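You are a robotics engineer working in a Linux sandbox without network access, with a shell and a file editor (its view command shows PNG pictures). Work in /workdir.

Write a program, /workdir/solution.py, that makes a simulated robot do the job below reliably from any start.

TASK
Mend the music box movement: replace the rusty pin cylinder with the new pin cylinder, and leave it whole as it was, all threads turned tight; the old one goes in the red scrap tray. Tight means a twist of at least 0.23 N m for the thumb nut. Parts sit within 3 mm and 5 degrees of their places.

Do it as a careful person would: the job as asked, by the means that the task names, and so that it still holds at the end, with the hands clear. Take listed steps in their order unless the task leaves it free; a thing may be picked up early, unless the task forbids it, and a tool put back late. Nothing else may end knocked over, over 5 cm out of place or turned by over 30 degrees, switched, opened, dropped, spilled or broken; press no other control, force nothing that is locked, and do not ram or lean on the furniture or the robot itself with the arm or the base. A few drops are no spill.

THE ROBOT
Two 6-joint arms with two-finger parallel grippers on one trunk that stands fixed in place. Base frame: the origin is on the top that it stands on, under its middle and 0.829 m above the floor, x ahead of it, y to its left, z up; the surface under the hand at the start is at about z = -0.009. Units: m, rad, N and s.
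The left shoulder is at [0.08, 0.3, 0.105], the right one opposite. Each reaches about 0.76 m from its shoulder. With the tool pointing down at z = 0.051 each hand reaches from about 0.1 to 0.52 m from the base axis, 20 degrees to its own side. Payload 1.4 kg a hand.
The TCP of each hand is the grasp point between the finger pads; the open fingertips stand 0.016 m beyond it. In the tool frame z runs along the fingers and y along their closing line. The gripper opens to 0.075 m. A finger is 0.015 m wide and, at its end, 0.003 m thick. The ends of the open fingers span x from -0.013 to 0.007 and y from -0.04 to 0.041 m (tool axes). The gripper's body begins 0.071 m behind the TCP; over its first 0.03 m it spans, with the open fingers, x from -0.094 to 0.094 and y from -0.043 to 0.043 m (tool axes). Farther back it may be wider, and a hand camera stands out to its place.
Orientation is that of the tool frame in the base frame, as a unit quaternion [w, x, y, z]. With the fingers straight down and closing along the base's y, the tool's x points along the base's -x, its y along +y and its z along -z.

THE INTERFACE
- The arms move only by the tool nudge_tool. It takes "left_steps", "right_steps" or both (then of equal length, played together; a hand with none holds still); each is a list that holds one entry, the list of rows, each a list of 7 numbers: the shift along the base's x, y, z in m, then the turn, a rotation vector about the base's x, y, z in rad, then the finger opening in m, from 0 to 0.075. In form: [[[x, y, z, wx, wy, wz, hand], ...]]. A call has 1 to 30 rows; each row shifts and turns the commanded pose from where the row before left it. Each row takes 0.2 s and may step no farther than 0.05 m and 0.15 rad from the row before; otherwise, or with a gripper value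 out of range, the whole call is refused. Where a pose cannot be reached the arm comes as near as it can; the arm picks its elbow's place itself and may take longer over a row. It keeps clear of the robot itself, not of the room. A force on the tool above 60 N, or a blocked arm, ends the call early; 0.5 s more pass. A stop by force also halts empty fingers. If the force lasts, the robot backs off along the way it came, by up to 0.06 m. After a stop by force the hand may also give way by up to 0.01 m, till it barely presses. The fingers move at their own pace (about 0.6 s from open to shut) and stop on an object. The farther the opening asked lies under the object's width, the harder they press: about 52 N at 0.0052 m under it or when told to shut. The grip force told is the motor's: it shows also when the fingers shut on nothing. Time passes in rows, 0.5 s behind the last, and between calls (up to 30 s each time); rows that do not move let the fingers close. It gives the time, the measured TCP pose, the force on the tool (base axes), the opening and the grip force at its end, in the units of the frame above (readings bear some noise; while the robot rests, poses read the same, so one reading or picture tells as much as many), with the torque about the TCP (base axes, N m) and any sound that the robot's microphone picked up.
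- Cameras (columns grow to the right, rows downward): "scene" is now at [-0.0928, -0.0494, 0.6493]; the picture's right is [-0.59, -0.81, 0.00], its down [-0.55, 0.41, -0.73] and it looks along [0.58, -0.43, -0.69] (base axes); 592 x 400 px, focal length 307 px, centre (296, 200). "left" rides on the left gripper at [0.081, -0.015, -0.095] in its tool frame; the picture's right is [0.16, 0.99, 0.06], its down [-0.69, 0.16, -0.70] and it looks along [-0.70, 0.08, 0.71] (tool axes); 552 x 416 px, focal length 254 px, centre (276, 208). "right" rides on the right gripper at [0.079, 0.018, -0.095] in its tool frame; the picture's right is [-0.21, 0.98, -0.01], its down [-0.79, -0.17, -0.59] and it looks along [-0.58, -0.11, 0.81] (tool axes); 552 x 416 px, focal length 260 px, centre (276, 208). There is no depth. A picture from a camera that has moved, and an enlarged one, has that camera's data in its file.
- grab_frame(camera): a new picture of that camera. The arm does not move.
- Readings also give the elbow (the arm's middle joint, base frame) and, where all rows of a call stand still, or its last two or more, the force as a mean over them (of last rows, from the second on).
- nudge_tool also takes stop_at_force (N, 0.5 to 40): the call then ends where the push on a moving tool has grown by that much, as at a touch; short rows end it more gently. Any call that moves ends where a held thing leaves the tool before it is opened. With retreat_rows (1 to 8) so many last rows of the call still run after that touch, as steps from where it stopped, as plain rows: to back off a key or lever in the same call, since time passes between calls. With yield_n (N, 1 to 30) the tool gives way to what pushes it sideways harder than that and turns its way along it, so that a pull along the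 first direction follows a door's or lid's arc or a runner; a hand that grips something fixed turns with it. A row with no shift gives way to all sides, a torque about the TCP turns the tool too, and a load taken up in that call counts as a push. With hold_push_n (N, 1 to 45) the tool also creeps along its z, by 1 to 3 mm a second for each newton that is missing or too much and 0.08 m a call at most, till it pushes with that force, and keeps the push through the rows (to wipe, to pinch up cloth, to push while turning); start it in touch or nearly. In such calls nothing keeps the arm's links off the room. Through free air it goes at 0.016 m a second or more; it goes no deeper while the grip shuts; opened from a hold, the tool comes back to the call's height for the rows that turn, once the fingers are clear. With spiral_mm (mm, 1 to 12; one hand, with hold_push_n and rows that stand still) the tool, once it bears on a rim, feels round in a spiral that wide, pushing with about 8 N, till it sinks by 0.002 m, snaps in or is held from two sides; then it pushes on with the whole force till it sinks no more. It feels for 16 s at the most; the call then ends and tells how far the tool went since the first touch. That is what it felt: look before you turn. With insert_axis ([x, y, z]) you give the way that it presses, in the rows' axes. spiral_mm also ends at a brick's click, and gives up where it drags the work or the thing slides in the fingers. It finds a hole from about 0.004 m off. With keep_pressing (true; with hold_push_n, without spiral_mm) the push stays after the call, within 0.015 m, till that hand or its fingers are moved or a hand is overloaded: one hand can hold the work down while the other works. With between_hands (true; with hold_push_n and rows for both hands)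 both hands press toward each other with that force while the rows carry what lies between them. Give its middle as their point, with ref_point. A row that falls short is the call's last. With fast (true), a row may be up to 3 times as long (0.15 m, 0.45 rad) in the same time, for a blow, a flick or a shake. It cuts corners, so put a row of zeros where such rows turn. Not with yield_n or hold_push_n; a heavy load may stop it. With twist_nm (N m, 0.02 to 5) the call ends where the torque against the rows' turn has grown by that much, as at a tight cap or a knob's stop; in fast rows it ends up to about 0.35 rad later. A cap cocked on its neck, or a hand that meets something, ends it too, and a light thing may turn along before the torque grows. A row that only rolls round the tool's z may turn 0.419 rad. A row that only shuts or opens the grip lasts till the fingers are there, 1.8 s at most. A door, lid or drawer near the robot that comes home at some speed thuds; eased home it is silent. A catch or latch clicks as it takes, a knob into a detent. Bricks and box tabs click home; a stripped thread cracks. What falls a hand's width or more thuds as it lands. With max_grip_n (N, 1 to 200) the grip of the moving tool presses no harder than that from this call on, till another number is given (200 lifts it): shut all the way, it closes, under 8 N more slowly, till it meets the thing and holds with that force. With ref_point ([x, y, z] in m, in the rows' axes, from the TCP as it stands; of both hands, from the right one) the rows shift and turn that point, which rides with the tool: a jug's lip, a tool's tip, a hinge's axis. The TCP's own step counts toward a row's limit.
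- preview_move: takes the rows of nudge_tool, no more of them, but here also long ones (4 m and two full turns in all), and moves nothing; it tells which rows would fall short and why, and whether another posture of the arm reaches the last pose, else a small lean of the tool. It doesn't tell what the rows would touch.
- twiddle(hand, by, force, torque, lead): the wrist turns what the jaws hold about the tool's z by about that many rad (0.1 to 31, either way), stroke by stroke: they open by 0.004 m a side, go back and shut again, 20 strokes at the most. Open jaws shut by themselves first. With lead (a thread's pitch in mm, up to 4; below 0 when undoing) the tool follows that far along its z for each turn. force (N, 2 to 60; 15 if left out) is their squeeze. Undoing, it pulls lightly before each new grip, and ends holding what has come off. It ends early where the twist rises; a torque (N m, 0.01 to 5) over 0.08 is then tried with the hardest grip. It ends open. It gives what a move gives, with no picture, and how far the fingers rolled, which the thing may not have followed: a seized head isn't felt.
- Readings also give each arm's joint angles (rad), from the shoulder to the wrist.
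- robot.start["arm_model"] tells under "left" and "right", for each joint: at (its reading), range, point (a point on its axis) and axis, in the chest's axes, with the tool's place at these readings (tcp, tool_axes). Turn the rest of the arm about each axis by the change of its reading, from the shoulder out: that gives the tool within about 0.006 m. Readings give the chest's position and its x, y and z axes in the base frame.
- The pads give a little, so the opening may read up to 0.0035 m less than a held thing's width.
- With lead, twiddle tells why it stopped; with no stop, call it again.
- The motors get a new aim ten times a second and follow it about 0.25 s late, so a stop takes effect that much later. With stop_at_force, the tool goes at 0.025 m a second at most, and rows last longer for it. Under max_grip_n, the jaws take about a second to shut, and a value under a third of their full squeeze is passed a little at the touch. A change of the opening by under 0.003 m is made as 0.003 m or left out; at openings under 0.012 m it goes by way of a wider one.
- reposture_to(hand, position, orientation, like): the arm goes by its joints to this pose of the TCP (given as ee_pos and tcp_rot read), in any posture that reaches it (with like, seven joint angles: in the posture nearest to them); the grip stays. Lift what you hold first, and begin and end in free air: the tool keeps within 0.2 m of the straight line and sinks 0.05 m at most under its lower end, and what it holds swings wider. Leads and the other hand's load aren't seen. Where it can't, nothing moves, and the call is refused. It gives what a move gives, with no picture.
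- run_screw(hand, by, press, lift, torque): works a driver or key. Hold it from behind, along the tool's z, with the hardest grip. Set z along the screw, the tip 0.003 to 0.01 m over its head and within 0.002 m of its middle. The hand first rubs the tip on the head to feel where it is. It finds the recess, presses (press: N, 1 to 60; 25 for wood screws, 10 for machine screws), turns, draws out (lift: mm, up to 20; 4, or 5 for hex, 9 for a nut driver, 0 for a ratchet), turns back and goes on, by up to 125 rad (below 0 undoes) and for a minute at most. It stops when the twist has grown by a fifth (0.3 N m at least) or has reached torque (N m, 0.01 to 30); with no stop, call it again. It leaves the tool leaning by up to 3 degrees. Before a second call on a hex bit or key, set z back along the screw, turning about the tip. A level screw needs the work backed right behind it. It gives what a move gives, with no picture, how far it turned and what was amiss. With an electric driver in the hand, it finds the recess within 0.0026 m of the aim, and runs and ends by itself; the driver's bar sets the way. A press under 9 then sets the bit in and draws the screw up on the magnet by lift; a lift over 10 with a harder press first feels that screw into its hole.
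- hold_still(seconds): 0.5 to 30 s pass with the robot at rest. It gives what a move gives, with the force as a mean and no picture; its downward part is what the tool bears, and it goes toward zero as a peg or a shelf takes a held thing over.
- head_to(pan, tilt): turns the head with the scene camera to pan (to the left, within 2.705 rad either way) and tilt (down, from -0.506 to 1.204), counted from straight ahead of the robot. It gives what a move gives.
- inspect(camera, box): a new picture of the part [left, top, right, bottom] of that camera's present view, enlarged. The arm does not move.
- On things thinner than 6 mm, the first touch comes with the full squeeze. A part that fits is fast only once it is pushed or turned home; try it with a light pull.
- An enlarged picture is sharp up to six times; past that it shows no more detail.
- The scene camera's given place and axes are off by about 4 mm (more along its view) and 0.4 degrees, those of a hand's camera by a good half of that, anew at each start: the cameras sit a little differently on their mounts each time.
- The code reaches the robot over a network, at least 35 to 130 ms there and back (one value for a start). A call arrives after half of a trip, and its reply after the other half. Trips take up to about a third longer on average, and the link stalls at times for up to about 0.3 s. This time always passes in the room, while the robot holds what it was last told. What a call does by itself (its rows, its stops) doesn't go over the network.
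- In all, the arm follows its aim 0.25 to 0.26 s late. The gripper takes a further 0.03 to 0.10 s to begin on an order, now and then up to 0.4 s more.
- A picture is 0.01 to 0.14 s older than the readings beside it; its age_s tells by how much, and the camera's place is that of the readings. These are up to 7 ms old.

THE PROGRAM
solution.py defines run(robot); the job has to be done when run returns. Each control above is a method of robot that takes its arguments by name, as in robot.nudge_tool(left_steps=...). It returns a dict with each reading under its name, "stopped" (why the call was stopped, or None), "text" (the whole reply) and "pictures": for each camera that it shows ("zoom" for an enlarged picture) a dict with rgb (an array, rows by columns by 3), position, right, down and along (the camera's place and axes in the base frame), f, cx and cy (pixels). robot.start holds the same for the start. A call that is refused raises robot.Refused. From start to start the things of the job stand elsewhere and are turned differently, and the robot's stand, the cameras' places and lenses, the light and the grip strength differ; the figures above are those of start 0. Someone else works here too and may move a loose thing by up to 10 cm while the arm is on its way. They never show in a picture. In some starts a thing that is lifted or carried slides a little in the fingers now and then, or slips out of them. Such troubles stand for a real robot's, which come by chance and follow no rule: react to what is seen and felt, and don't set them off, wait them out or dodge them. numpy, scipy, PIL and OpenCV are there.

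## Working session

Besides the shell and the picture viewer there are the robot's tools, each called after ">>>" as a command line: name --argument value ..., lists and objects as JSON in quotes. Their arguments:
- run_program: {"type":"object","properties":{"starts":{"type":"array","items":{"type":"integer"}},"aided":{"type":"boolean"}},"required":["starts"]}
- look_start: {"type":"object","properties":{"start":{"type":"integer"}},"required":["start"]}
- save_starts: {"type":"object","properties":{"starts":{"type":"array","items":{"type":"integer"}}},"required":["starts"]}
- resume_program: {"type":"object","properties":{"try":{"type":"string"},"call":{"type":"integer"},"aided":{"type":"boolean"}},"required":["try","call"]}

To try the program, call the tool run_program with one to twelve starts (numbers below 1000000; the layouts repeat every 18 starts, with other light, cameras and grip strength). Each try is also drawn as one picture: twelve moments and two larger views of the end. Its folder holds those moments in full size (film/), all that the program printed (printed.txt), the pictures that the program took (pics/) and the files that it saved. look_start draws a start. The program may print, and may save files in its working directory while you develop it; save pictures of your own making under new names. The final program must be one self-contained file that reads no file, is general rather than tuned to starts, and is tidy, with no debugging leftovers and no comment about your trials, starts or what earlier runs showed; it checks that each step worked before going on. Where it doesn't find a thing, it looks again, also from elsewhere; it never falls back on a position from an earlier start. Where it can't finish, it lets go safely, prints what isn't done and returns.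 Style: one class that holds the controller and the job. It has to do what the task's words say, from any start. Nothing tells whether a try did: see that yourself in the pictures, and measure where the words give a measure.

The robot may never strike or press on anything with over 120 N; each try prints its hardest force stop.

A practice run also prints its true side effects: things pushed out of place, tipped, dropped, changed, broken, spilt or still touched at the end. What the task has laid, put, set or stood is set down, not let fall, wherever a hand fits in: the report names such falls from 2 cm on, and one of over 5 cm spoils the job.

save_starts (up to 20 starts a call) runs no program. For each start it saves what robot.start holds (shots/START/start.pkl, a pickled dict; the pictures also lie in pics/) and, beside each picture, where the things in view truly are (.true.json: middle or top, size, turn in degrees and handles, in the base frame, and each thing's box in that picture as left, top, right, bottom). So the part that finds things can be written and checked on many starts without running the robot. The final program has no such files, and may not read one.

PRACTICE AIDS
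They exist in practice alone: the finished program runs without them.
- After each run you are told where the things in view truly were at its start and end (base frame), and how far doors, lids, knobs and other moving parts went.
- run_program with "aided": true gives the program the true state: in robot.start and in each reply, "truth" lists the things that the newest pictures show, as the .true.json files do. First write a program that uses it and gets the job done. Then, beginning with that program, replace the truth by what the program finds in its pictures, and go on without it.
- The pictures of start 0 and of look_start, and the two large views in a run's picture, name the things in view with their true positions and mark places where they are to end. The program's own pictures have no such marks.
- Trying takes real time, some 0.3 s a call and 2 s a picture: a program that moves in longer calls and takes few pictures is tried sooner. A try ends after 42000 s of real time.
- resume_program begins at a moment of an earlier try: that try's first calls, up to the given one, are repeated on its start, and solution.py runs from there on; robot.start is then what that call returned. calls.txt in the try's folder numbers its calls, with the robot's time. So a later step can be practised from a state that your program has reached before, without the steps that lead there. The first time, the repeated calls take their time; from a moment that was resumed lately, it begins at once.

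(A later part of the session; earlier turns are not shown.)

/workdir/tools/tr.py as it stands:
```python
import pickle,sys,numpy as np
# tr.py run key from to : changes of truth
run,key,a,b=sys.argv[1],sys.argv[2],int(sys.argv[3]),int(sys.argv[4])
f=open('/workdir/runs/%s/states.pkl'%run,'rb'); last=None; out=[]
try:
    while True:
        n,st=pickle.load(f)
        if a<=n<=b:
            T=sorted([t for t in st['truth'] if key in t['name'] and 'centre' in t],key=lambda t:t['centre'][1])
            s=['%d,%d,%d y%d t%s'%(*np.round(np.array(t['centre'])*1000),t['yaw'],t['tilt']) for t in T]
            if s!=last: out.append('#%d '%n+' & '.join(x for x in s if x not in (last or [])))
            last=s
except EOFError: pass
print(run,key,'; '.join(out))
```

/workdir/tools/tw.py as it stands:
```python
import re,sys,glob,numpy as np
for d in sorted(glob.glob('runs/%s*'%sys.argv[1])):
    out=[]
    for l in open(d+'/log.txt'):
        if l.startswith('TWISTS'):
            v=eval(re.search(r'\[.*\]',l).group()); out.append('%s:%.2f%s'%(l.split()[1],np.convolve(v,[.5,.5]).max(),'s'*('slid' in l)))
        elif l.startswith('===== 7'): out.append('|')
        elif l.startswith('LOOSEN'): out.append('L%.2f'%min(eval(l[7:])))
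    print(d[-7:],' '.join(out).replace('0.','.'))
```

```bash
cd /workdir && sed -n 1,330p src/d_job.py
```

```text
    def over(self, name, points):
        """Whether all these points lie over the board, the tray or the movement."""
        if name not in self.things:
            return False
        base, local = self.shape(name)[0]["corners"], carry(inverse(self.frame(name)), points)
        return np.all(((base.min(0) < local) & (local < base.max(0)))[..., :2])

    def behind(self, point):
        """Whether a place is among the things behind the board."""
        return carry(inverse(self.frame("board")), point)[0] > AROUND[0]["corners"][:, 0].min()

    def ground(self, point):
        """The height of the tray's floor, the mat or the table at this place."""
        return self.mat + (0.003 if self.over("tray", point) else 0 if self.over("board", point) else -0.0075)

    def likely_places(self, name, view):
        """Where the view shows something like this part lying on the mat, in the tray or beside the board."""
        beside = lattice(0.14, 0.24, 0.01)
        beside = beside[np.any(np.abs(beside) > (0.11, 0.2, 1), 1)]
        grounds = [carry(self.frame("board"), points) for points in (lattice(0.08, 0.17), beside)]
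        if "tray" in self.things:
            grounds[0] = grounds[0][clearance(grounds[0][:, None], [(self.tray, self.frame("tray"))]) > 0.005]
            grounds.append(carry(self.frame("tray"), lattice(0.03, 0.06)))
        middle = np.r_[self.frame("hand")[:2, 3], self.mat + self.stance(name)[2, 3]]
        yaws = [0] if name in NUTS else np.arange(48) * np.pi / 24
        known = self.screens(name) + [(self.shape("board")[2:], self.frame("board"))]
        places = standing_out(view, self.shape(name), middle, yaws, known, grounds)
        return [pose(on_level(view, project(view, place[:3, 3]), middle[2] + self.ground(place[:3, 3]) - self.mat), place)
                for place in places]

    def own_colour(self, name, view):
        """Whether a cylinder shows its own colour and not the other's: brass is yellower and shinier than rust."""
        if name not in CYLINDERS:
            return True
        barrel = carry(self.frame(name), lattice(0.008, 0.024, 0.004))
        barrel = barrel[shown(view, barrel, self.screens(name))]
        if not len(barrel):
            return False
        red, leaf, blue = np.float32(pick(view["rgb"], project(view, barrel))).T
        hue, shine = np.median((leaf - blue) / np.maximum(red - blue, 5)), np.percentile(leaf - blue, 90)
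        return (hue * shine > 28) == (name == "new cylinder")

    def look_for(self, name, *where):
        """A new picture in which the edges of all other things are discounted."""
        view = self.look(*where)
        discount(view, self.bodies(name), self.screens(name))
        return view

    def sighting(self, name, view):
        """A part's pose as noted, and how surely the view shows it there. It has to rest on something."""
        shape, frame = self.shape(name), self.frame(name)
        points = carry(frame, skin(shape))
        gap = min(points[:, 2].min() - self.ground(frame[:3, 3]), clearance(points, self.bodies(name)))
        possible = abs(gap) < 0.012 and not self.behind(frame[:3, 3])
        return frame, own_support(view, shape, frame, self.screens(name)) * possible * self.own_colour(name, view)

    def confirm(self, name, sightings):
        """Takes a close look at the best of these sightings."""
        for frame, support in sorted(sightings, key=second, reverse=True)[:2]:
            self.note(name, frame)
            self.log('sighting', frame[:3, 3] * 1000, 'tilt %d %.2f' % (np.degrees(np.arccos(frame[2, 2])), support))  # DEV
            if support > SEEN - 0.1:
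                self.hover(frame)
                if self.sighting(name, self.tell_ends(name))[1] > SEEN:
                    return True
        return False

    def lying_level(self, name, view, places):
        """Sightings of a part that lies level at any of these places, or in the cradle."""
        if name in CYLINDERS:
            places = [place @ flat(0, end) for end in (0, np.pi)
                      for place in (*places, self.frame("board") @ pose(CRADLE * self.scale))]
        for place in places:
            self.note(name, place)
            if self.measure(name, view, shift=0.004, lean=0.03, yaw=0.1):
                yield self.sighting(name, view)

    def lying_anyhow(self, name, place):
        """Sightings of a part near a place, however it has fallen there, and also on top of the movement."""
        shape, reach = self.shape(name), 0.045
        heights = [self.ground(place)]
        if clearance(np.array([[*place[:2], self.mat]]), [(self.shape("movement"), self.frame("movement"))]) < reach:
            heights += [self.mat + 0.021, self.mat + 0.042]
        spots = [(*place[:2], height) for height in heights]
        self.hover(pose(place))
        view, others = self.look_for(name, spots, reach + 0.01 + 0.6 * PARTS[name].end), self.screens(name)
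        for spin in TUMBLES[name]:
            stance, count = self.stance(name, (*spin, 0)), 1 + 15 * np.sin(spin[1]) if name in NUTS else 90
            guesses = [flat(spot, yaw) @ stance for spot in spots for yaw in np.arange(0, 6.28, 6.29 / round(count))]
            for start in search(view, shape, guesses, reach, others[-1:], 8):
                self.note(name, fit([view], shape, start, np.repeat([0.006, 0.15], 3), others, (8, 5, 5, 3, 2))[0])
                yield self.sighting(name, view)

    def find(self, name):
        """Looks for a part that is not where it was: at its seat, in the cradle, and wherever it may lie."""
        self.arm.opening, last = 0.07, self.frame(name)
        with suppress(RuntimeError):
            view = self.overlook()
            self.note(name, self.seat(name, PARTS[name].loose / 2), "movement")
            if self.own_colour(name, view) and self.measure(name, lean=0.03) > SEEN + 0.05:
                return
        self.note(name, last, "room")
        tried = []
        for _ in self.lookouts(name):
            view = self.look_for(name)
            self.spot_tray(view)
            places = self.likely_places(name, view)
            if self.confirm(name, self.lying_level(name, view, places)):
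                return
            for place in (frame[:3, 3] for frame in (last, *places)):
                if all(length(place[:2] - other[:2]) > 0.025 for other in tried) and not self.behind(place):
                    tried.append(place)
                    if self.confirm(name, self.lying_anyhow(name, place)):
                        return
        raise RuntimeError(f"the {name} is not in sight")

    def see(self, name, view=None, **leeway):
        if not self.measure(name, view, **leeway):
            raise LookupError(f"the {name} is not where it was")

    def tell_ends(self, name):
        """Makes sure which way round a part lies: a cylinder's gear, a nut's collar. Gives the picture."""
        shape, frame, handle = self.shape(name), self.frame(name), PARTS[name].handle * self.scale
        view = self.look_for(name, corners(shape, frame))
        flip = pose(handle, turn((0, np.pi, 0) if name in NUTS else np.pi * UP)) @ pose(-handle)
        others = self.screens(name)
        fits = [best_fit(view, shape, [guess, *search(view, shape, [guess], 0.01, others, 3, False)],
                         np.repeat([0.004, 0.08], 3), others) for guess in (frame, frame @ flip)]
        self.note(name, max(fits, key=lambda pair: pair[1] * len(outline(view, shape, pair[0], others)[0]))[0])
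        f, s = self.sighting(name, view); self.log('ends', [round(f[1], 2) for f in fits], f[:3, 3] * 1000, 'tilt %d own %.2f' % (np.degrees(np.arccos(f[2, 2])), s))  # DEV
        return view

    # ------------------------------------------------------------ planning

    def opening(self, name):
        return PARTS[name].width * self.scale + 0.014

    def grip(self, name, yaw, along=0.0, lean=0.0):
        """The hand's pose in a part's axes."""
        handle = pose(PARTS[name].handle * self.scale + (0, along, 0), hand_down(yaw) @ turn((0, -lean, 0)))
        return handle @ pose(PARTS[name].deep * self.scale * UP - TIPS)

    def grips(self, name, leans):
        """The ways to hold a part as it lies, each with how awkward it is, the handiest first."""
        frame, alongs = self.level(name), [0]
        if name in CYLINDERS:
            yaws, alongs = [(0, side * np.pi / 2) for side in SIDES], (0, 0.008, -0.008, 0.016)
        else:
            handy = self.bearing(frame) - yaw_of(frame) if name in NUTS else 0
            yaws = [(0.3 * abs(yaw), handy + yaw) for yaw in np.arange(-8, 8) * np.pi / 8]
            if abs(frame[2, 2]) < 0.99:
                yaws += [(0, np.arctan2(frame[2, 1], frame[2, 0]) + end) for end in (0, np.pi)]
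        ways = [(cost + 10 * abs(along) + 0.8 * abs(lean), self.grip(name, yaw, along, lean))
                for cost, yaw in yaws for along in alongs for lean in leans]
        ways = [(cost + 2 * abs(askew), grip) for cost, grip in ways for _, askew, upright, _ in [(frame @ grip)[2]]
                if abs(askew) < 0.4 and upright < -np.cos(LEAN)]
        return sorted(ways, key=lambda way: way[0])

    def best_arm(self, plan, name):
        """Goes on with the arm for which a plan has the most merit, and gives that arm's plan."""
        present, merits = self.arm, {}
        for side, self.arm in self.arms.items():
            merits[side] = plan(name)[0] * (1.5 if self.arm is present else 1)
        self.arm = present
        self.log('merits', name, merits)  # DEV
        if max(merits.values()) <= 0:
            return None
        self.use(max(merits, key=merits.get))
        return plan(name)[1]

    def plan_sweep(self, name):
        """The widest run of headings through which the hand can turn a nut on its stud: its width and its ends."""
        top = self.seat(name, PARTS[name].way_in[0] - 0.003) @ self.grip(name, 0)
        runs = groupby(self.bearing(top) + np.linspace(-1.95, 1.95, 27),
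                       lambda yaw: self.reaches(pose(top[:3, 3], hand_down(yaw))))
        widest = max((list(run) for reached, run in runs if reached), key=len, default=[0])
        return widest[-1] - widest[0], (widest[0], widest[-1])

    def plan_grip(self, name, targets=(), leans=np.arange(-18, 18) * np.pi / 18):
        """The grip with room for the hand from which it can bring a part to one of the targets: its merit, and it."""
        frame, bodies, best = self.level(name), self.obstacles(name), (0, None)
        plate = [(self.shape(name)[:1] + self.shape(name)[2:], frame)] if name == "keeper" else []
        hand = skin(fingers(self.opening(name)) + CAMERA)
        for cost, grip in self.grips(name, leans):
            if 1.5 * np.exp(-cost) <= best[0]:
                break
            goal = frame @ grip
            gap = min(clearance(carry(goal, hand), bodies), clearance(carry(goal, hand), plate) + 0.002)
            roll = max(abs(self.roll(goal)), min((abs(self.roll(t @ grip)) for t in targets), default=0))
            cost += max(roll - 1.6, 0) + sum(length(between(goal, other) * np.repeat([30, 1], 3)) < 0.6
                                             for other in self.blocked)
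            merit = (min(gap / 0.005, 1) + 0.5) * np.exp(-cost)
            if merit > best[0] and self.reaches(shifted(goal, PARTS[name].way_in[0] * UP)) and (
                    not targets or any(self.reaches(target @ grip) for target in targets)):
                best = merit, grip
        return best

    def plan_fitting(self, name):
        """Like plan_grip, for a part that is to go to its seat or into the tray."""
        if name in NUTS:
            merit, grip = self.plan_grip(name, leans=[0])
            return merit * self.plan_sweep(name)[0], grip if merit > 0.5 else None
        targets = self.in_tray(name) if name == "rusty cylinder" else [self.seat(name, PARTS[name].way_in[0])]
        return self.plan_grip(name, targets, [0, 0.2])

    def in_tray(self, name):
        return [self.frame("tray") @ flat(0.003 * UP, end) @ self.stance(name) for end in (0, np.pi)]

    def clutter(self, view):
        """Points of the mat that the view shows covered by something unknown."""
        mat = carry(self.frame("board"), lattice(0.08, 0.17) * self.scale)
        pixels = project(view, mat)
        covered = within(view, pixels) & (pick(cv2.blur(np.float32(green(view["rgb"])), (17, 17)), pixels) < 0.03)
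        known = self.screens("board") + self.obstacles()
        return mat[covered & ~hidden(mat, view["camera"][:3, 3], known) & (clearance(mat[:, None], known) > 0.006)]

    def parking(self, name, grip, clutter):
        """The nearest place on the board's front with room for a part and the hand, as upright as the hand can put it."""
        board, bodies = self.frame("board"), self.obstacles(name, *self.held())
        if name in NUTS and self.holder("keeper") == "movement":
            bodies.append((self.shape("keeper"), self.parking("keeper", self.grip("keeper", 0), clutter)))
        lean = np.arctan2(-grip[2, 0], -grip[2, 2])
        stance = self.stance(name, (lean - np.clip(lean, -LEAN, LEAN)) * grip[:3, 1])
        rim = corners(self.shape("board"), np.eye(4)).max(0)[:2] + 0.014 * (name == "keeper")
        outlines = skin(self.shape(name), 0.01), carry(grip, skin(fingers(self.opening(name)) + CAMERA, 0.015))
        handy = [yaw_of(self.frame("movement")), yaw_of(board)]
        if name in CYLINDERS:
            handy = [self.bearing(board) + end for end in (0, np.pi)]
        for yaws in (handy, yaw_of(board) + np.arange(1, 8) * np.pi / 4):
            spots = np.array([flat(carry(board, (x, y, 0)), yaw) @ stance for yaw in yaws
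                              for x in np.arange(-0.1, 0.01, 0.004) for y in np.arange(-0.17, 0.18, 0.01)])
            own, hand = (np.array([carry(spot, points) for spot in spots]) for points in outlines)
            gap = np.min([(rim - np.abs(carry(inverse(board), own)[..., :2])).min((1, 2)), clearance(own, bodies),
                          KDTree(clutter).query(own)[0].min(1)], 0)
            gap[gap > 0] = np.minimum(gap[gap > 0], clearance(hand[gap > 0], bodies) + 0.003)
            merit = np.minimum(gap, 0.014) - 0.02 * length(spots[:, :2, 3] - self.frame(name)[:2, 3])
            for index in np.argsort(-merit):
                if gap[index] > 0.002 and self.reaches(shifted(spots[index] @ grip, 0.03 * UP)):
                    self.log('parking', name, (inverse(board) @ spots[index])[:2, 3] * 1000, 'gap %.1f' % (gap[index] * 1000), len(clutter), 'lean %d yaw %d' % (np.degrees(lean), np.degrees(yaw_of(spots[index] @ grip))))  # DEV
                    return spots[index]
        raise RuntimeError(f"there is no room for the {name} on the board")

    # ------------------------------------------------------------ handling

    def close_in(self, name, grip, tolerance=1.5 * MM):
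        """Centres the open fingers on a part, from above if they are far off. Gives what is left to correct."""
        for attempt in range(6):
            self.see(name)
            goal = self.level(name) @ grip
            shift, spin = np.split(between(self.frame("hand"), goal), 2)
            if length(shift * [1, 1, 0.7]) < tolerance + 0.4 * MM * attempt and abs(spin[2]) < 0.12:
                return np.r_[shift, 0, 0, 0]
            if length(shift) > 0.007:
                self.go(shifted(self.frame("hand"), 0.025 * UP))
                self.settle(shifted(goal, 0.022 * UP), 0.003)
            self.settle(goal)
        self.blocked.append(goal)
        raise LookupError(f"the fingers do not get round the {name}")

    def reach(self, name, grip):
        """Brings the open fingers round a part, looking at it on the way."""
        self.arm.opening = self.opening(name)
        self.travel(shifted(self.level(name) @ grip, 0.03 * UP))
        if self.holder(name) == "movement":
            self.see(name, self.sight())
        else:
            self.see(name, shift=0.004, lean=0.02, yaw=0.05)
        over = shifted(self.level(name) @ grip, 0.022 * UP)
        if length(between(self.frame("hand"), over)[:2]) > 0.003:
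            self.settle(over, 0.003)
        self.settle(self.level(name) @ grip)

    def lift(self, name):
        self.note(name, self.frame(name), "hand")
        self.glide(PARTS[name].way_in[0] - PARTS[name].loose + 0.002)

    def pick_up(self, name, grip):
        self.need(grip is not None, f"no hand can take the {name}")
        self.reach(name, grip)
        self.close_in(name, grip)
        self.play([0], max_grip_n=40)
        self.lift(name)
        self.see_held(name)

    def see_held(self, name):
        """Measures how a part sits in the fingers."""
        return self.measure(name, lean=0.03, yaw=0.03) or self.measure(name, shift=0.004, lean=0.15, yaw=0.15)

    def hand_for(self, name, target=pose()):
        """The hand's pose that brings the held part to the target. With a nut, the hand takes the target's heading."""
        grip = inverse(self.things[name][1])
        return target @ flat(0, -yaw_of(grip) if name in NUTS else 0) @ grip

    def let_go(self, name, holder):
        self.note(name, self.frame(name), holder)
        self.play([self.ease(), self.opening(name)], fast=True)
        self.go(shifted(self.frame("aim"), 0.03 * UP), pace=0.012)

    def touch_down(self, depth):
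        """Lowers the hand by that much at most, till something bears it."""
        for _ in range(int(depth / 0.004)):
            if self.ease()[2] > 0.0055:
                return
            self.play([rise(-0.004)])

    def set_down(self, name, target):
        self.travel(self.hand_for(name, shifted(target, 0.016 * UP)))
        self.see_held(name)
        self.go(*(self.hand_for(name, shifted(target, height * UP)) for height in (0.01, -0.006)), pace=0.004)
        self.touch_down(0.02)
        self.let_go(name, "room")
        self.see(name, shift=0.003, lean=0.03, yaw=0.05)

    def park(self, name):
        self.travel(self.above(self.hand_for(name, self.parking(name, self.hand_for(name), np.empty((0, 3))))))
        self.see_held(name)
        view = self.look()
        self.measure("board", view, shift=0.004)
        self.set_down(name, self.parking(name, self.hand_for(name), self.clutter(view)))

    def line_up(self, name, offset):
        """Holds a part at this offset from its seat."""
        for _ in range(5):
            if not self.sight():
                self.overlook()
                self.travel(self.hand_for(name, self.seat(name) @ offset))
            self.see_held(name)
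            miss = self.misfit(name, self.seat(name) @ offset)
            self.log('LINE', miss[:3] * 1000, np.degrees(miss[3:]))  # DEV
```

```bash
cd /workdir && sed -n 331,620p src/d_job.py
```

```text
            if length(miss * [1, 1, 0.2, 0.01, 0.01, 0.05]) < 0.85 * MM:
                return
            self.settle(self.hand_for(name, self.seat(name) @ offset))

    def sinks(self, name):
        """Lowers a part into its seat, and looks whether all of it went in."""
        way_in = PARTS[name].way_in
        for upper, lower in zip(way_in, way_in[1:]):
            self.glide(lower - upper)
            self.sight()
            self.see_held(name)
            ends = carry(inverse(self.seat(name)) @ self.frame(name), np.outer(SIDES, (0, PARTS[name].end, 0)))
            self.log('SINK', ends[0] * 1000, ends[1] * 1000)  # DEV
            if ends[:, 2].max() > max(lower + 5 * MM, 3 * MM, 1.6 * PARTS[name].loose) or length(ends[:, :2].mean(0)) > 3 * MM:
                return False
        return True

    def insert(self, name, yaw=0.0):
        """Puts the held part into its seat. Where it strikes the rim, the next try allows for how the hand drifted."""
        over, drift = PARTS[name].way_in[0], np.zeros(2)
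        self.travel(self.hand_for(name, self.seat(name) @ flat((0, 0, over + 0.012), yaw)))
        for spot in 0.9 * MM * np.array([(0, 0), (0, 0), (-1, 0), (0, -1), (0, 1), (1, 0), (0, 0)]):
            self.line_up(name, flat((*spot - drift, over), yaw))
            if self.sinks(name):
                return
            drift = np.clip(drift + 0.6 * ((inverse(self.seat(name)) @ self.frame(name))[:2, 3] - spot), -0.002, 0.002)
            self.glide(self.ease()[2] + over - self.height(name))
        raise LookupError(f"the {name} does not go into its seat")

    def sits(self, name, view=None):
        """Looks whether a part is in its seat."""
        if not self.measure(name, view or self.sight(), lean=0.03):
            return False
        shift, lean = np.split(self.misfit(name, self.seat(name)), 2)
        self.log('SITS', shift * 1000, np.degrees(lean))  # DEV
        return length(shift) < 2.5 * MM and length(lean) < 0.07

    # ------------------------------------------------------------ the threads

    def rolls(self, angle, step=0.41):
        """Rows that turn the hand about the upright through its fingertips."""
        aim = self.frame("aim") @ pose(TIPS)
        aims = [self.as_read(shifted(aim, 0, spin * UP) @ pose(-TIPS))
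                for spin in np.linspace(0, angle, 1 + int(np.ceil(abs(angle) / step)))]
        return [between(a, b) for a, b in zip(aims, aims[1:])]

    def sweep(self, name):
        """Goes on with the arm that turns a nut on its stud best, and gives the headings between which it does."""
        return self.need(self.best_arm(self.plan_sweep, name), f"no hand can turn the {name}")

    def nut_grip(self, name, heading):
        return self.grip(name, heading - yaw_of(self.frame(name)))

    def stroke(self, name, start, end, slow=False, **options):
        """Turns a nut from one heading of the hand to another, pressing the movement onto the mat, and comes back open.

        Gives the twist at the end, or None if it was stopped.
        """
        miss = rise(0.004)
        if self.arm.opening:
            miss = self.close_in(name, self.nut_grip(name, start), 2 * MM)
            self.play([0, {"push": 12}], max_grip_n=40)
        origin = self.frame("aim")
        if self.play(self.rolls(end - start, 0.145 if slow else 0.41), fast=not slow, **options):
            self.play([rise(0.002), self.opening(name)])
            return None
        twist, onward = self.reading("moment")[2], rise((end - start) * PITCH) + 0.7 * miss
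        self.play([{"push": 0}, onward, self.opening(name), *self.rolls(start - end), *self.quiver(origin)], fast=True)
        return twist

    def bear_down(self, name, heading, push):
        """Grips a nut hard and presses the movement onto the mat, so that it does not turn along."""
        self.close_in(name, self.nut_grip(name, heading), 1.2 * MM)
        self.play([0, *({"push": push * third / 3} for third in (1, 2, 3))], max_grip_n=200)

    def let_up(self, name):
        """Takes the twist off a nut, then the push, and opens the fingers."""
        self.play([self.ease() * np.r_[0, 0, 0, UP], {"push": self.arm.push / 2}, {"push": 0}, REST, self.opening(name)],
                  fast=True)

    def screwed_down(self, name):
        return self.height(name) < 0.45 * PARTS[name].loose

    def undo(self, name):
        """Unscrews a nut and twists it up off its stud."""
        first, last = self.sweep(name)
        for _ in range(4):
            self.reach(name, self.nut_grip(name, first))
            angle = np.clip(PARTS[name].loose + 2 * MM - self.height(name), MM, 7 * MM) / PITCH
            if self.screwed_down(name):
                self.bear_down(name, first, 25)
                self.play(self.rolls(0.8, 0.1))
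                self.let_up(name)
                self.play(self.rolls(-0.8), fast=True)
            for _ in range(int(np.ceil(angle / (last - first)))):
                self.stroke(name, first, last)
            self.close_in(name, self.nut_grip(name, first))
            if not self.screwed_down(name):
                self.play([0, rise(-0.003), *self.rolls((last - first) / 2), rise(0.003)], max_grip_n=40, fast=True)
                self.note(name, self.frame(name), "hand")
                rolls = self.rolls((last - first) / 2, 0.25)
                self.play(np.add(rolls, rise(0.015 / len(rolls))), fast=True)
                standing = self.sight(lean=0.03)
                self.see_held(name)
                if standing and self.height(name) > PARTS[name].loose + 0.004:
                    return
                self.touch_down(0.025)
                self.let_go(name, "movement")
        raise RuntimeError(f"the {name} does not come off")

    def run_down(self, name, first, last):
        """Screws a nut down till it bears or binds. Gives the twist that turning it freely took."""
        left, twists, stops = min(self.height(name), PARTS[name].loose) / PITCH, [0.08], 0
        while left > -6 * np.pi and stops < 2:
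            left -= last - first
            twist = self.stroke(name, last, first, left < 3, twist_nm=0.15)
            if twist is not None:
                twists.append(twist)
                continue
            stops += 1
            self.settle(self.level(name) @ self.nut_grip(name, min(last, (first + last) / 2 + 0.5)))
            self.see(name, self.sight())
            if self.screwed_down(name):
                break
        return np.median(twists)

    def wrench(self, name, heading, push, idle):
        """Turns a nut on in small steps. Gives the twist that it took, and whether the fingers slid down it."""
        self.bear_down(name, heading, push)
        twists, top, slid = [0, 0], self.arm.read[2, 3], False
        while len(twists) < 8 and np.mean(twists[-2:]) < TWIST and not slid:
            self.play(self.rolls(-0.07))
            twists.append(self.reading("moment")[2] - idle)
            slid = top - self.arm.read[2, 3] > 1.7 * MM
        self.let_up(name)
        self.log('TWISTS', push, np.round(twists[2:], 2).tolist(), round(idle, 2), 'slid' * int(slid))  # DEV
        if not self.sight(lean=0.03):
            self.overlook()
            self.reach(name, self.nut_grip(name, heading))
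        return np.convolve(twists, [0.5, 0.5]).max(), slid

    def tighten(self, name, heading, idle):
        """Goes on till a nut has taken the wanted twist twice, or all that the fingers can give. Gives that twist.

        The hand presses harder where the movement turns along, and less where the fingers slip on the nut.
        """
        push, peaks, yaws = 26, [0], [yaw_of(self.frame("movement"))]
        for attempt in range(9):
            peak, slid = self.wrench(name, heading - 0.18 * (attempt % 3), push, idle)
            yaws.append(yaw_of(self.frame("movement")))
            turned = wrap(yaws[0] - yaws[-1])
            if wrap(yaws[-2] - yaws[-1]) > 0.03:
                push = min(push + 7, 33)
            elif slid or peak < min(peaks[-1] + 0.02, TWIST):
                push = max(push - 8, 10)
            peaks.append(peak)
            if min(peaks[-2:]) > TWIST or turned > 0.3 or peak > TIGHT and (attempt > 3 or turned > 0.12):
                break
        return max(peaks)

    # ------------------------------------------------------------ the steps

    def take_off(self, name):
        if name in NUTS and self.holder(name) == "movement":
            self.undo(name)
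        else:
            self.pick_up(name, self.best_arm(self.plan_grip, name))
        self.park(name)

    def scrapped(self, name):
        """Looks whether a cylinder lies in the tray."""
        self.arm.opening = 0.07
        self.find_tray()
        return (self.over("tray", self.frame(name)[:3, 3]) and self.measure(name, shift=0.004, lean=0.03, yaw=0.05)
                and self.over("tray", carry(self.frame(name), np.outer(SIDES, (0, 0.05 * self.scale, 0)))))

    def scrap(self, name):
        if "tray" not in self.things:
            self.find_tray()
        self.fetch(name)
        self.find_tray()
        places = [place for place in self.in_tray(name) if self.reaches(self.hand_for(name, place))]
        if not places:
            raise LookupError("this grip does not serve at the scrap tray")
        self.set_down(name, min(places, key=lambda place: abs(self.roll(self.hand_for(name, place)))))
        if not self.scrapped(name):
            raise LookupError(f"the {name} is not in the tray")

    def check_on(self, name):
        if not self.scrapped(name):
            self.scrap(name)

    def fetch(self, name):
        """Picks a part up in a grip that serves where it is to go. It may have to be laid down differently first."""
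        if name == "new cylinder":
            self.arm.opening = 0.07
            self.hover(self.frame(name))
            self.see(name, shift=0.004, lean=0.02, yaw=0.05)
            self.tell_ends(name)
        for _ in range(3):
            grip = self.best_arm(self.plan_fitting, name)
            if grip is not None:
                break
            self.take_off(name)
        self.pick_up(name, grip)

    def put_in(self, name):
        if self.holder(name) == "movement" and self.sits(name):
            return
        self.fetch(name)
        self.insert(name)
        self.let_go(name, "movement")
        if not self.sits(name):
            raise LookupError(f"the {name} does not sit right")

    def screw_on(self, name):
        if self.holder(name) == "movement":
            self.reach(name, self.nut_grip(name, self.sweep(name)[1]))
        else:
            self.fetch(name)
        for _ in range(3):
            first, last = self.plan_sweep(name)[1]
            if self.held():
                self.insert(name, last - yaw_of(self.frame("movement")))
                self.note(name, self.level(name), "movement")
            idle = self.run_down(name, first, last)
            if self.screwed_down(name):
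                self.twists[name] = self.tighten(name, min(last, (first + last) / 2 + 0.9), idle)
                return
            self.undo(name)
        raise RuntimeError(f"the {name} does not run down its thread")

    def look_over(self, name):
        self.arm.opening = 0.07
        view = self.overlook()
        for piece in ("new cylinder", "keeper", *NUTS):
            self.need(self.sits(piece, view), f"the {piece} does not seem to sit right in the {name}")
        for nut, twist in self.twists.items():
            self.need(twist > TIGHT, f"the {nut} took a twist of only {twist:.2f} N m and may not be tight")

    def carry_out(self, step, name):
        """Does a step. Where that goes wrong, lays its part down or finds it, and begins the step anew."""
        for attempt in range(8):
            try:
                if self.held():
                    self.park(name)
                elif attempt:
                    self.find(name)
                return step(name)
            except LookupError as trouble:
                print(f"Trying again: {trouble}.")
                self.log('TROUBLE', traceback.format_exc(limit=-3))  # DEV
        raise RuntimeError(f"the {name} keeps getting away")

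    def withdraw(self):
        """Sets down what is still held and takes the hand clear."""
        with suppress(RuntimeError, LookupError, self.robot.Refused):
            for name in self.held():
                self.park(name)
        with suppress(LookupError):
            for name in self.held():
                self.touch_down(0.15)
                self.let_go(name, "room")
        self.play([self.ease(), max(self.arm.opening, 0.04)], fast=True)
        self.travel(self.arm.home)

    def work(self):
        steps = [*((self.take_off, name) for name in (*NUTS, "keeper")), (self.scrap, "rusty cylinder"),
                 (self.put_in, "new cylinder"), (self.put_in, "keeper"),
                 *((self.screw_on, name) for name in reversed(NUTS)),
                 (self.check_on, "rusty cylinder"), (self.look_over, "movement")]
        steps = steps[self.done:self.until]  # DEV
        try:
            if not self.things:  # DEV
                self.survey()  # DEV1
                self.use("right")  # DEV1
            while steps:
                self.mark(*steps[0])  # DEV
                self.carry_out(*steps[0])
                del steps[0]
                self.done += 1  # DEV
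            print("The new cylinder is in, the keeper is on, both nuts are tight and the rusty cylinder is in the tray.")
        except (RuntimeError, self.robot.Refused) as trouble:
            left = ", ".join(f"{step.__name__.replace('_', ' ')} the {name}" for step, name in steps)
            print(f"Stopped because {trouble}. Not done: {left}.")
            self.log('TROUBLE', traceback.format_exc(limit=-3))  # DEV
        if self.until is None:  # DEV
            self.withdraw()  # DEV1
```

```bash
cd /workdir && cat src/z_dev.py; cat exp.py; cat lg lgs dl; ls runs/045_start70 | head -20; cat src/head.txt
```

```text
# ================================================================ development harness
import pickle, time, sys, traceback, copy
np.set_printoptions(precision=1, suppress=True, linewidth=200)


def light(v):
    return {k: x for k, x in v.items() if k not in ('tones', 'maps', 'rgb')}


class Spy:
    def __init__(self, robot, job):
        self._r, self._j, self.start, self.Refused = robot, job, robot.start, robot.Refused

    def __getattr__(self, name):
        def call(**kw):
            j = self._j
            j.finish()
            j.n += 1
            try:
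                r = getattr(self._r, name)(**kw)
            except Exception as e:
                j.log('  #%d REFUSED' % j.n, name, e); raise
            new = r.get('truth') or []; j.truth = [t for t in j.truth or [] if t['name'] not in {u['name'] for u in new}] + new
            if name == 'grab_frame': j.pending = (make_view(r['pictures'][kw['camera']]), j.n)
            h = j.arm.side
            if h + '_ee_pos' in r:
                kw = dict(kw); kw.pop('fast', 0)
                if h + '_steps' in kw:
                    a = np.array(kw.pop(h + '_steps')[0]); s = a[:, :6].sum(0)
                    kw[h[0]] = '%s %s n%d op%.0f' % (np.round(s[:3] * 1000, 1), np.round(np.degrees(s[3:]), 1), len(a), a[-1, 6] * 1000)
                extra = [l for l in r['text'].split('\n') if not l.startswith(('left_', 'right_', 'chest', 'head', 'time', 'stopped in', 'right joints', 'left joints'))]
                w, x, y, z = r[h + '_tcp_rot']; R = Rotation.from_quat([x, y, z, w]).as_matrix() @ hand_down(0).T
                j.log('  #%d' % j.n, name.replace('nudge_tool', ''), *['%s=%s' % (k[:5], round(v, 2) if isinstance(v, float) else v) for k, v in kw.items()], '-> t%d' % r['time'], np.array(r[h + '_ee_pos']) * 1000,
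                      np.round(Rotation.from_matrix(R).as_euler('zyx', degrees=True)[::-1], 1), 'F', np.round(r[h + '_ft_force']).astype(int), 'Mz', r[h + '_moment'][2], 'op %.1f' % (r[h + '_opening'] * 1000), int(r[h + '_grip_force']),
                      (r['stopped'] or '').replace('; the commanded pose is now the measured one', '; RESET'), extra or '')
            return r
        return call


class Dev(Repair):
    done, until, blocked, twists = 0, None, [], {}

    def mark(self, step, name):
        self.tell(('cylinder', 'keeper', 'nut')); self.log('=====', self.done, step.__name__, name, 'after call', self.n)

    def __init__(self, robot, resume=None):
        self.f, self.sf, self.n, self.pending, self.truth = open('log.txt', 'w'), open('states.pkl', 'wb'), 0, None, robot.start.get('truth')
        if resume:
            self.robot = Spy(robot, self)
            with open('../%s/states.pkl' % resume[0], 'rb') as f:
                while True:
                    n, st = pickle.load(f)
                    if n == resume[1]: break
            self.__dict__.update(st)
            self.take(self.robot.hold_still(seconds=0.5))
        else:
            super().__init__(Spy(robot, self))
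            for a in self.arms.values(): a.lens = light(a.lens)

    def log(self, *a):
        print(*a, file=self.f, flush=True)

    def look(self, *a, **k):
        v = super().look(*a, **k); self.pending = (v, self.n); print('#%d' % self.n, end=' ', file=self.f); return v

    def true(self, name):
        return sorted([t for t in self.truth if t['name'] == name and 'centre' in t], key=lambda t: t['centre'][1])

    def tell(self, keys=('cylinder', 'keeper', 'nut', 'movement', 'board')):
        if self.truth: self.log('TRUE', *['%s %s y%d t%s;' % (t['name'][:5], np.array(t['centre']) * 1000, t['yaw'], t['tilt']) for t in self.truth if 'centre' in t and any(k in t['name'] for k in keys)])

    def finish(self):
        if self.pending:
            v, n = self.pending; self.pending = None
            at = {n: self.frame(n) for n in self.things} if 'movement' in self.things else {}
            pickle.dump({'view': {**light(v), 'rgb': v['rgb']}, 'at': at, 'read': self.arm.read, 'side': self.arm.side, 'mount': self.arm.mount, 'mat': self.mat, 'q': self.reading('joint angles'), 'scale': self.scale, 'tool': self.frame('hand'), 'opening': self.reading('opening'), 'truth': self.truth, 'tray': self.tray}, open('v%03d.pkl' % n, 'wb'))
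        st = {k: v for k, v in self.__dict__.items() if k not in ('robot', 'f', 'sf', 'pending', 'reply')}; st['scene'] = light(self.scene)
        pickle.dump((self.n, st), self.sf); self.sf.flush()
def run(robot):
    j=Dev(robot)
    try:
        j.work(); j.tell()
        if j.done==10:
            name=NUTS[1]; a,b=j.sweep(name); h=max(a,(a+b)/2-.3); j.reach(name,j.nut_grip(name,h)); j.bear_down(name,h,20); M=[]
            for _ in range(10): j.play(j.rolls(0.025)); M.append(j.reading('moment')[2])
            j.log('LOOSEN',M); j.let_up(name); j.travel(j.arm.home)
    finally: j.finish()
#!/bin/bash
# lg run [sed range]
f=$(ls -d /workdir/runs/$1 2>/dev/null || ls -d /workdir/runs/$1* | head -1)
tr -s ' ' < $f/log.txt | tr -d ',' | sed 's/\[ /[/g; s/ \]/]/g; s/-0\.\([] ]\)/0\1/g; s/\.\([] ]\)/\1/g' | sed -n "${2:-1,\$}p"
#!/bin/bash
# short log: lgs run from to (call numbers)
/workdir/lg $1 | awk -v a=$2 -v b=$3 'match($0,/^ ?#[0-9]+/){n=substr($0,RSTART,RLENGTH); gsub(/[ #]/,"",n); n+=0} n>=a && n<=b' | grep -vE "File|~~|raise|self\.|^$|TROUB|return|^settle|^merits" | sed 's/ -> t[0-9]*/ ->/; s/max_g=/g/; s/stopped in row//; s/(right hand): //; s/the torque grew by the amount asked/TWIST/; s/twist=0.15/tw/; s/ \[0 0 0\] S/ S/' | cut -c1-${4:-170}
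#!/bin/bash
# drop summary
/workdir/lg $1 | grep -A1 -E --no-group-separator -e "^DROP" -e "^SKIP" -e "^=====" -e "^[A-Za-z]*Error" -e "^FOUND" -e "lean -?[2-9][0-9]" -e "lean -?1[0-9][0-9]" 2>/dev/null | awk '/^TRUE/{if(p)print; p=0; next} /^FOUND/{p=1;print;next} /^(DROP|SKIP|=====|[A-Za-z]*Error|parking)/{p=0;print}' | grep -v "test drop" | cut -c1-130
calls.txt
film
film.png
log.txt
pics
printed.txt
solution.py
states.pkl
v003.pkl
v004.pkl
v005.pkl
v008.pkl
v009.pkl
v011.pkl
v013.pkl
v015.pkl
v018.pkl
v020.pkl
v025.pkl
v029.pkl
"""Replaces the rusty pin cylinder of a music box movement.

The two thumb nuts and the keeper plate come off, the rusty cylinder goes into the scrap tray, the new one into the
bearings, and the keeper and the nuts go back on and are tightened.

Every thing is found by laying a model of its edges onto the pictures. The arm's readings are some millimetres and
degrees off, so the hand is guided by its own camera, which sees the fingers, the held part and the movement together.
"""
```

```bash
cd /workdir && grep -n -E "Trying|Stopped|STEP|====" runs/045_start70/printed.txt | cut -c1-200; echo; grep -n -E "Trying|Stopped|STEP|====" runs/045_start74/printed.txt | cut -c1-200; python3 tools/tw.py 045
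```

```text
1:Trying again: the keeper slipped out of the fingers.
2:Stopped because the keeper is not in sight. Not done: put in the keeper, screw on the far side nut, screw on the key side nut, check on the rusty cylinder, look over the movement.

1:Trying again: the keeper slipped out of the fingers.
2:Trying again: the far side nut is not where it was.
3:Trying again: the far side nut is not where it was.
4:Trying again: the far side nut is not where it was.
5:Trying again: the far side nut is not where it was.
6:Trying again: the far side nut is not where it was.
7:Trying again: the far side nut is not where it was.
8:Trying again: the far side nut is not where it was.
9:Trying again: the far side nut is not where it was.
10:Stopped because the far side nut keeps getting away. Not done: screw on the far side nut, screw on the key side nut, check on the rusty cylinder, look over the movement.
start70 
start71 26:.42 26:.51 26:.48 | 26:.46 26:.51 L-.60
start72 26:.45 26:.49 | 26:.43 26:.46 26:.48 L-.55
start73 26:.21s 18:.12s 10:.38 10:.44 10:.32 | 26:.32 26:.31s 18:.21s 10:.48 10:.36 L-.51
start74 
start75 26:.47 26:.44 | 26:.39 26:.49 26:.44 26:.49 26:.53 L-.48
start76 26:.30 26:.38 26:.45 26:.48 | 26:.38 26:.57 26:.45 L-.63
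start77 26:.44 26:.59 26:.50 | 26:.41 26:.46 26:.48 L-.63
start78 26:.41 26:.47 26:.61 | 26:.39 26:.46 26:.53 L-.53
start79 26:.43 26:.46 26:.46 | 26:.48 26:.45 L-.54
start80 26:.01s 18:.33 18:.35s 10:.47 10:.42s | 26:.24s 18:.40s 10:.42s 10:.32s 10:.26s 10:.45 L-.50
start88 26:.24 26:.06s 18:.34s 10:.40 10:.42 | 26:.39 26:.36s 18:.46 18:.41s 10:.43 L-.58
```

View /workdir/runs/045_start74/film.png

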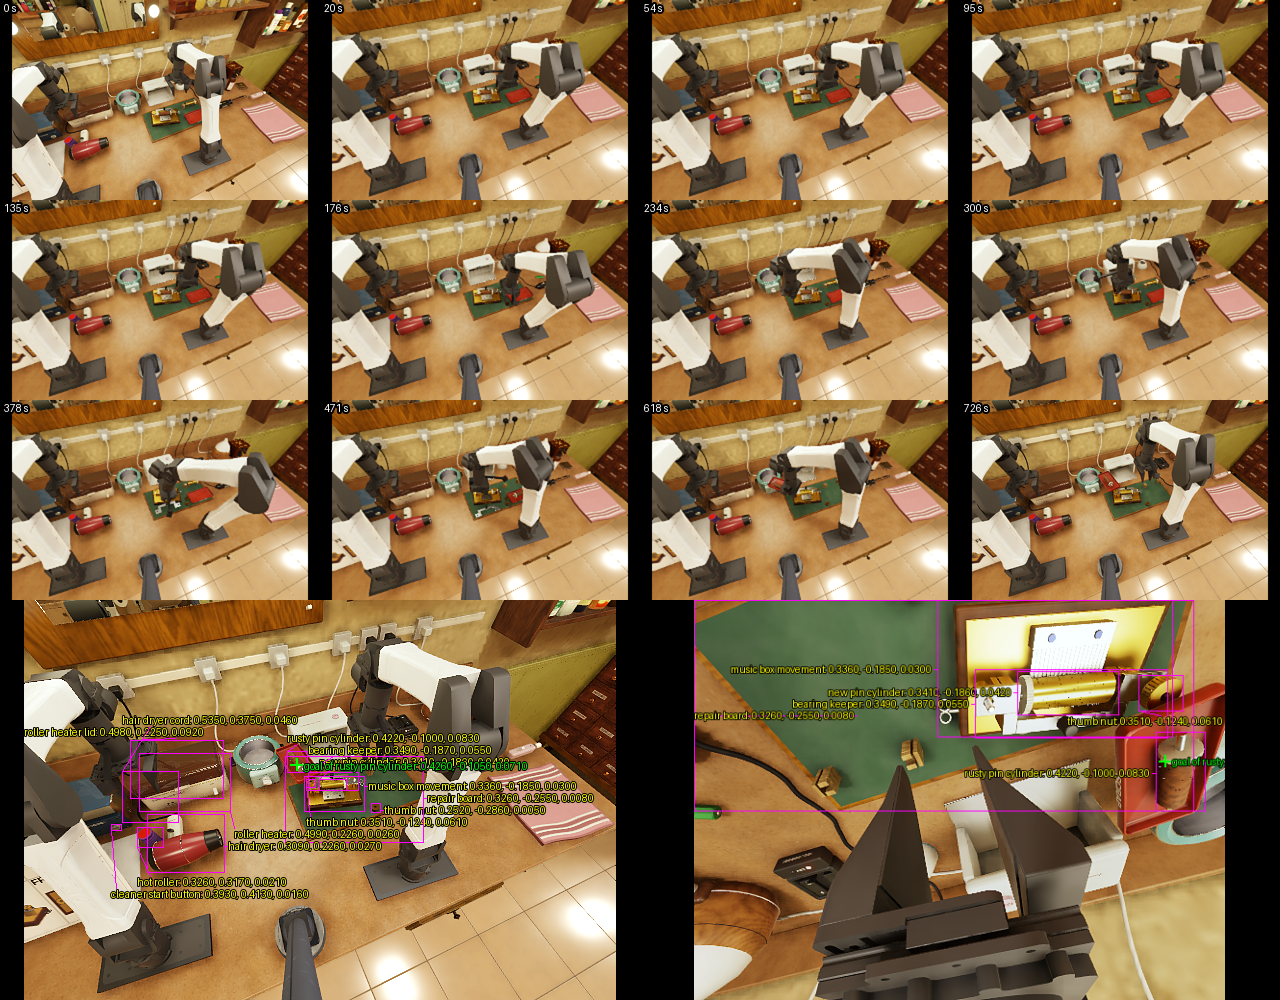

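```bash
cd /workdir && ./lg 045_start74 | grep -nE "=====|Error" | cut -c1-140; python3 tools/tr.py 045_start74 tray 0 900 | head -30
```

```text
14:===== 0 take_off key side nut after call 13
101:===== 1 take_off far side nut after call 88
188:===== 2 take_off keeper after call 163
214: raise LookupError(f"the {name} slipped out of the fingers")
215:LookupError: the keeper slipped out of the fingers
251:===== 3 scrap rusty cylinder after call 201
281:===== 4 put_in new cylinder after call 224
328:===== 5 put_in keeper after call 255
388:===== 6 screw_on far side nut after call 294
549: raise LookupError(f"the {name} is not where it was")
550:LookupError: the far side nut is not where it was
568: raise LookupError(f"the {name} is not where it was")
569:LookupError: the far side nut is not where it was
587: raise LookupError(f"the {name} is not where it was")
588:LookupError: the far side nut is not where it was
606: raise LookupError(f"the {name} is not where it was")
607:LookupError: the far side nut is not where it was
625: raise LookupError(f"the {name} is not where it was")
626:LookupError: the far side nut is not where it was
644: raise LookupError(f"the {name} is not where it was")
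645:LookupError: the far side nut is not where it was
663: raise LookupError(f"the {name} is not where it was")
664:LookupError: the far side nut is not where it was
682: raise LookupError(f"the {name} is not where it was")
683:LookupError: the far side nut is not where it was
690: raise RuntimeError(f"the {name} keeps getting away")
691:RuntimeError: the far side nut keeps getting away
045_start74 tray #0 ; #14 287,-375,6 y-86 t0; #85 287,-376,6 y-85 t0; #86 288,-382,6 y-84 t0; #89 ; #155 288,-383,6 y-84 t0; #164 ; #202 288,-383,6 y-84 t0; #204 ; #214 288,-383,6 y-84 t0; #235 289,-383,6 y-84 t0; #238 ; #295 289,-383,6 y-84 t0; #300 283,-381,6 y-89 t0; #301 282,-378,12 y-89 t1; #303 402,-63,86 y53 t2; #304 402,-64,85 y53 t2; #305 402,-64,84 y53 t2; #306 404,-59,74 y54 t0; #309 405,-59,74 y54 t0; #312 408,-57,72 y53 t2; #315 407,-59,73 y53 t1; #318 406,-62,74 y53 t0; #321 408,-60,72 y53 t2; #324 406,-62,73 y53 t1; #325 405,-63,73 y53 t0; #327 404,-63,74 y53 t0; #330 404,-62,74 y53 t0; #333 407,-60,72 y53 t3; #336 405,-61,73 y52 t1; #339 405,-64,74 y52 t0; #342 408,-62,71 y52 t3; #345 406,-64,73 y52 t1; #348 407,-63,74 y52 t0; #351 406,-62,74 y52 t1; #354 407,-62,74 y52 t0; #357 409,-61,72 y53 t3; #360 407,-62,73 y53 t1; #363 409,-61,71 y53 t3; #366 408,-62,73 y53 t1; #369 408,-63,74 y52 t0; #372 407,-64,74 y53 t1; #375 406,-63,74 y52 t1; #378 406,-63,74 y53 t1; #381 408,-61,71 y53 t4; #384 431,-92,71 y27 t4; #385 434,-96,68 y26 t14; #386 439,-110,65 y25 t23; #391 431,-116,67 y26 t39; #392 416,-117,70 y23 t12; #393 415,-117,71 y23 t11; #394 414,-116,73 y21 t6; #395 418,-113,75 y18 t1; #397 426,-105,74 y14 t1; #433 
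```

```bash
cd /workdir && ./lgs 045_start74 78 88 ; ./lgs 045_start74 152 163; ./lgs 045_start74 293 306; ls runs/045_start74/v29*.pkl runs/045_start74/v30*.pkl; python3 tools/tr.py 045_start74 nut 150 305 | cut -c1-900
```

```text
#78 movement [-0.5 4.3 0.9] [0.9 -0.7 0] S0.79 hand [-52.8 -38.5 91.6]
#79 key side [-2 0 -0.1] [0 0.4 0] S0.77 hand [-2 -0.2 9.3]
parking keeper [-88 100] gap 14.3 0 lean 0 yaw 4
parking key side nut [-40 -40] gap 14.9 0 lean 0 yaw -9
 #80 r=[-42.1 -45.8 19.9] [3.3 3.2 -130.9] n10 op0 -> [289.9 -296.7 111.5] [1.5 -2.1 -10.1] F [3 1 1] Mz 0.02 op 22.8 36 
#81 key side [-0.1 0 0.2] [0 0.1 0] S0.85 hand [-1.9 -0.2 9.2]
#82 board [-0.3 -5.6 -1.2] [0 0 -0.2] S0.64 hand [-32 41.8 114.9]
parking keeper [-88 110] gap 14.8 351 lean 0 yaw 4
parking key side nut [-76 -20] gap 10.9 351 lean 0 yaw -9
 #83 r=[-37.8 12.2 -75.4] [0.1 0 0] n6 op0 -> [251.2 -284.1 40.3] [1.8 -3 -10.9] F [0 0 2] Mz 0.05 op 22.8 36 
#84 key side [-0.1 0.1 0] [-0.5 0.1 0] S0.79 hand [-1.8 -0.2 9.2]
 #85 r=[0.1 -0.2 -21.9] [0.5 -0.1 0] n7 op0 -> [251.3 -284.5 19.2] [1.9 -3.2 -11.1] F [2 0 5] Mz -0.01 op 22.8 36 
 #86 r=[-0.3 0.9 7.1] [-0.3 -0.6 -0.5] n2 op38 -> [250.8 -283.4 19.9] [1.9 -3.1 -11.3] F [2 0 0] Mz 0.04 op 37.7 0 
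 #87 r=[-0.1 0 30] [0 0 0] n3 op38 -> [247.5 -284.3 47] [1.9 -2.4 -11.6] F [-3 0 -3] Mz 0.03 op 37.7 0 
#88 key side [-0.2 -0.2 0.2] [-0.6 1.1 0] S0.79 hand [-5.5 -0.3 36.6]
TRUE new p [383 -370 21] y-86 t0; beari [349 -188 55] y-99 t0; thumb [350 -124 56] y-99 t0; thumb [252 -286 5] y75 t0; rusty [340 -186 42] y-99 t0;
===== 1 take_off far side nut after call 88
 #152 r=[1.6 -1.6 15.5] [-1 -3.3 111.7] n8 op0 -> [350.8 -123.1 89.8] [1.8 0.2 140.4] F [4 3 1] Mz -0.04 op 22.4 36 
#153 movement [-1.2 4.1 0.9] [0.6 -0.7 0] S0.73 hand [26.4 52.6 91.5]
#154 far side [-2.2 -1 0] [-0.6 0.2 0] S0.83 hand [-1.7 -0.3 9.4]
parking keeper [-88 100] gap 14.1 0 lean 0 yaw 4
parking far side nut [-40 -40] gap 14.9 0 lean 0 yaw -9
 #155 r=[-59.6 -179.1 15.9] [0.9 2.8 -152] n11 op0 -> [293.4 -301 108.4] [1 -2 -10] F [3 -1 1] Mz 0.02 op 22.4 36 
#156 far side [-0.1 0 0.2] [0 0.3 0] S0.86 hand [-1.6 -0.2 9.2]
#157 board [1.1 3.6 -1] [0 0 -0.1] S0.64 hand [-29.1 48.4 111.4]
parking keeper [-88 110] gap 14.6 326 lean 0 yaw 4
parking far side nut [-48 -40] gap 9.1 326 lean 0 yaw -9
 #158 r=[-6.6 3.2 -76.4] [0 -0.3 0] n5 op0 -> [287.3 -299 36.6] [0.9 -3.4 -10.8] F [-1 0 3] Mz -0.04 op 22.4 36 
#159 far side [0.1 0 -0.1] [0 -0.2 0] S0.80 hand [-1.6 -0.2 9.2]
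 #160 r=[0 0 -21.9] [0 0.2 0] n6 op0 -> [285.7 -298.6 30.8] [0.9 -3.2 -10.8] F [1 0 16] Mz 0.01 op 22.4 36 
 #161 r=[4 1.6 19.1] [0.3 -0.3 -0.1] n2 op38 -> [285.6 -298.3 31.2] [1 -3 -10.8] F [-3 0 0] Mz 0.03 op 37.7 0 
 #162 r=[-0.1 0 30] [0 0 0] n3 op38 -> [287.8 -298.4 53.9] [0.9 -2.4 -10.8] F [-1 -1 -2] Mz 0.02 op 37.7 0 
#163 far side [-0.6 3 -11.1] [-0.6 1 0] S0.82 hand [1.3 2.2 43.6]
TRUE new p [383 -371 21] y-86 t0; beari [349 -188 55] y-99 t0; thumb [286 -297 5] y-178 t0; thumb [252 -286 5] y75 t0; rusty [341 -187 42] y-99 t0;
===== 2 take_off keeper after call 163
 #293 r=[0 0 30] [0 0 0] n3 op25 -> [360.7 -186.3 94.8] [2.2 -1.9 -10.5] F [-1 0 -2] Mz 0.02 op 25.5 0 
#294 movement [-0.5 0.3 0.2] [0 0.1 0] S0.71 hand [20.1 -1.2 95.9]
keeper [-0.2 0 -0.5] [-0.4 0 0] S0.78 hand [20.6 0 49.5]
SITS [0.7 -0.8 0.2] [0.4 0.4 0.2]
TRUE new p [341 -187 42] y-99 t0; beari [349 -188 55] y-99 t0; thumb [286 -297 5] y-178 t0; thumb [252 -286 5] y75 t0; rusty [292 -382 15] y96 t4;
===== 6 screw_on far side nut after call 294
 #295 r=[-76 -108.7 -50.2] [-1.5 0.2 9.1] n9 op38 -> [287.2 -292.2 53.8] [1.3 -2.5 -1.6] F [1 0 2] Mz -0.04 op 38.4 0 
#296 far side [0.3 -1.6 -1.1] [0.1 -0.7 0] S0.83 hand [0 -4.5 44.3]
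 #297 r=[0.4 -1.7 -9.1] [0 0 0] n12 op38 -> [285.6 -295.1 42.1] [1.1 -2.1 -1.4] F [-1 -1 0] Mz 0.03 op 38.4 0 
 #298 r=[0.5 -0.8 -23.8] [-0.1 0.1 -0.1] n12 op38 -> [286.6 -295.6 18.5] [1.1 -1.8 -1.2] F [0 0 0] Mz 0.01 op 38.4 0 
#299 far side [-0.4 0.7 0.3] S0.77 hand [-0.7 -0.4 9.1]
 #300 g40 r=[0 0 0] [0 0 0] n1 op0 -> [286.6 -296.1 18.5] [1 -1.8 -1.4] F [-1 -1 0] Mz -0.03 op 26.2 35 
 #301 r=[0 0 13.2] [0 0 0] n9 op0 -> [285.4 -293.5 26.7] [2 -1.4 -1.5] F [-2 1 -4] Mz 0.01 op 26.2 35 
#302 far side [0 1.1 -0.1] [0 -0.1 0] S0.76 hand [-0.8 1.4 9.1]
 #303 r=[64 176.4 69.4] [-0.7 -3.8 142.5] n13 op0 -> [345.4 -122 101.3] [2 1 140.8] F [1 0 0] Mz -0.05 op 26.2 35 
#304 movement [-1.6 1.9 -1.3] [0.5 -0.2 0] S0.76 hand [31.8 49.4 103]
#305 far side [-0.1 0.1 -0.2] S0.79 hand [-1 1.4 9.4]
LINE [4.1 4.2 -12] [0.4 -1.8 0]
 #306 r=[-1.9 0.8 -12.4] [0.5 -0.2 0] n12 op0 -> [347.8 -119.2 87.8] [2.1 -0.5 141] F [1 0 -1] Mz 0.03 op 26.2 36 
runs/045_start74/v290.pkl
runs/045_start74/v291.pkl
runs/045_start74/v294.pkl
runs/045_start74/v296.pkl
runs/045_start74/v299.pkl
runs/045_start74/v302.pkl
runs/045_start74/v304.pkl
runs/045_start74/v305.pkl
runs/045_start74/v307.pkl
runs/045_start74/v308.pkl
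045_start74 nut #150 252,-286,5 y75 t0 & 351,-125,61 y108 t0; #151 351,-125,62 y-139 t1; #152 353,-128,74 y-27 t2; #155 292,-301,94 y-177 t1; #158 287,-300,23 y-178 t2; #160 285,-300,18 y-178 t1; #161 286,-297,5 y-178 t0; #300 286,-295,5 y-177 t0; #301 285,-292,12 y-177 t1; #303 348,-129,86 y-35 t2; #304 347,-129,86 y-35 t2; #305 347,-129,85 y-35 t2
```

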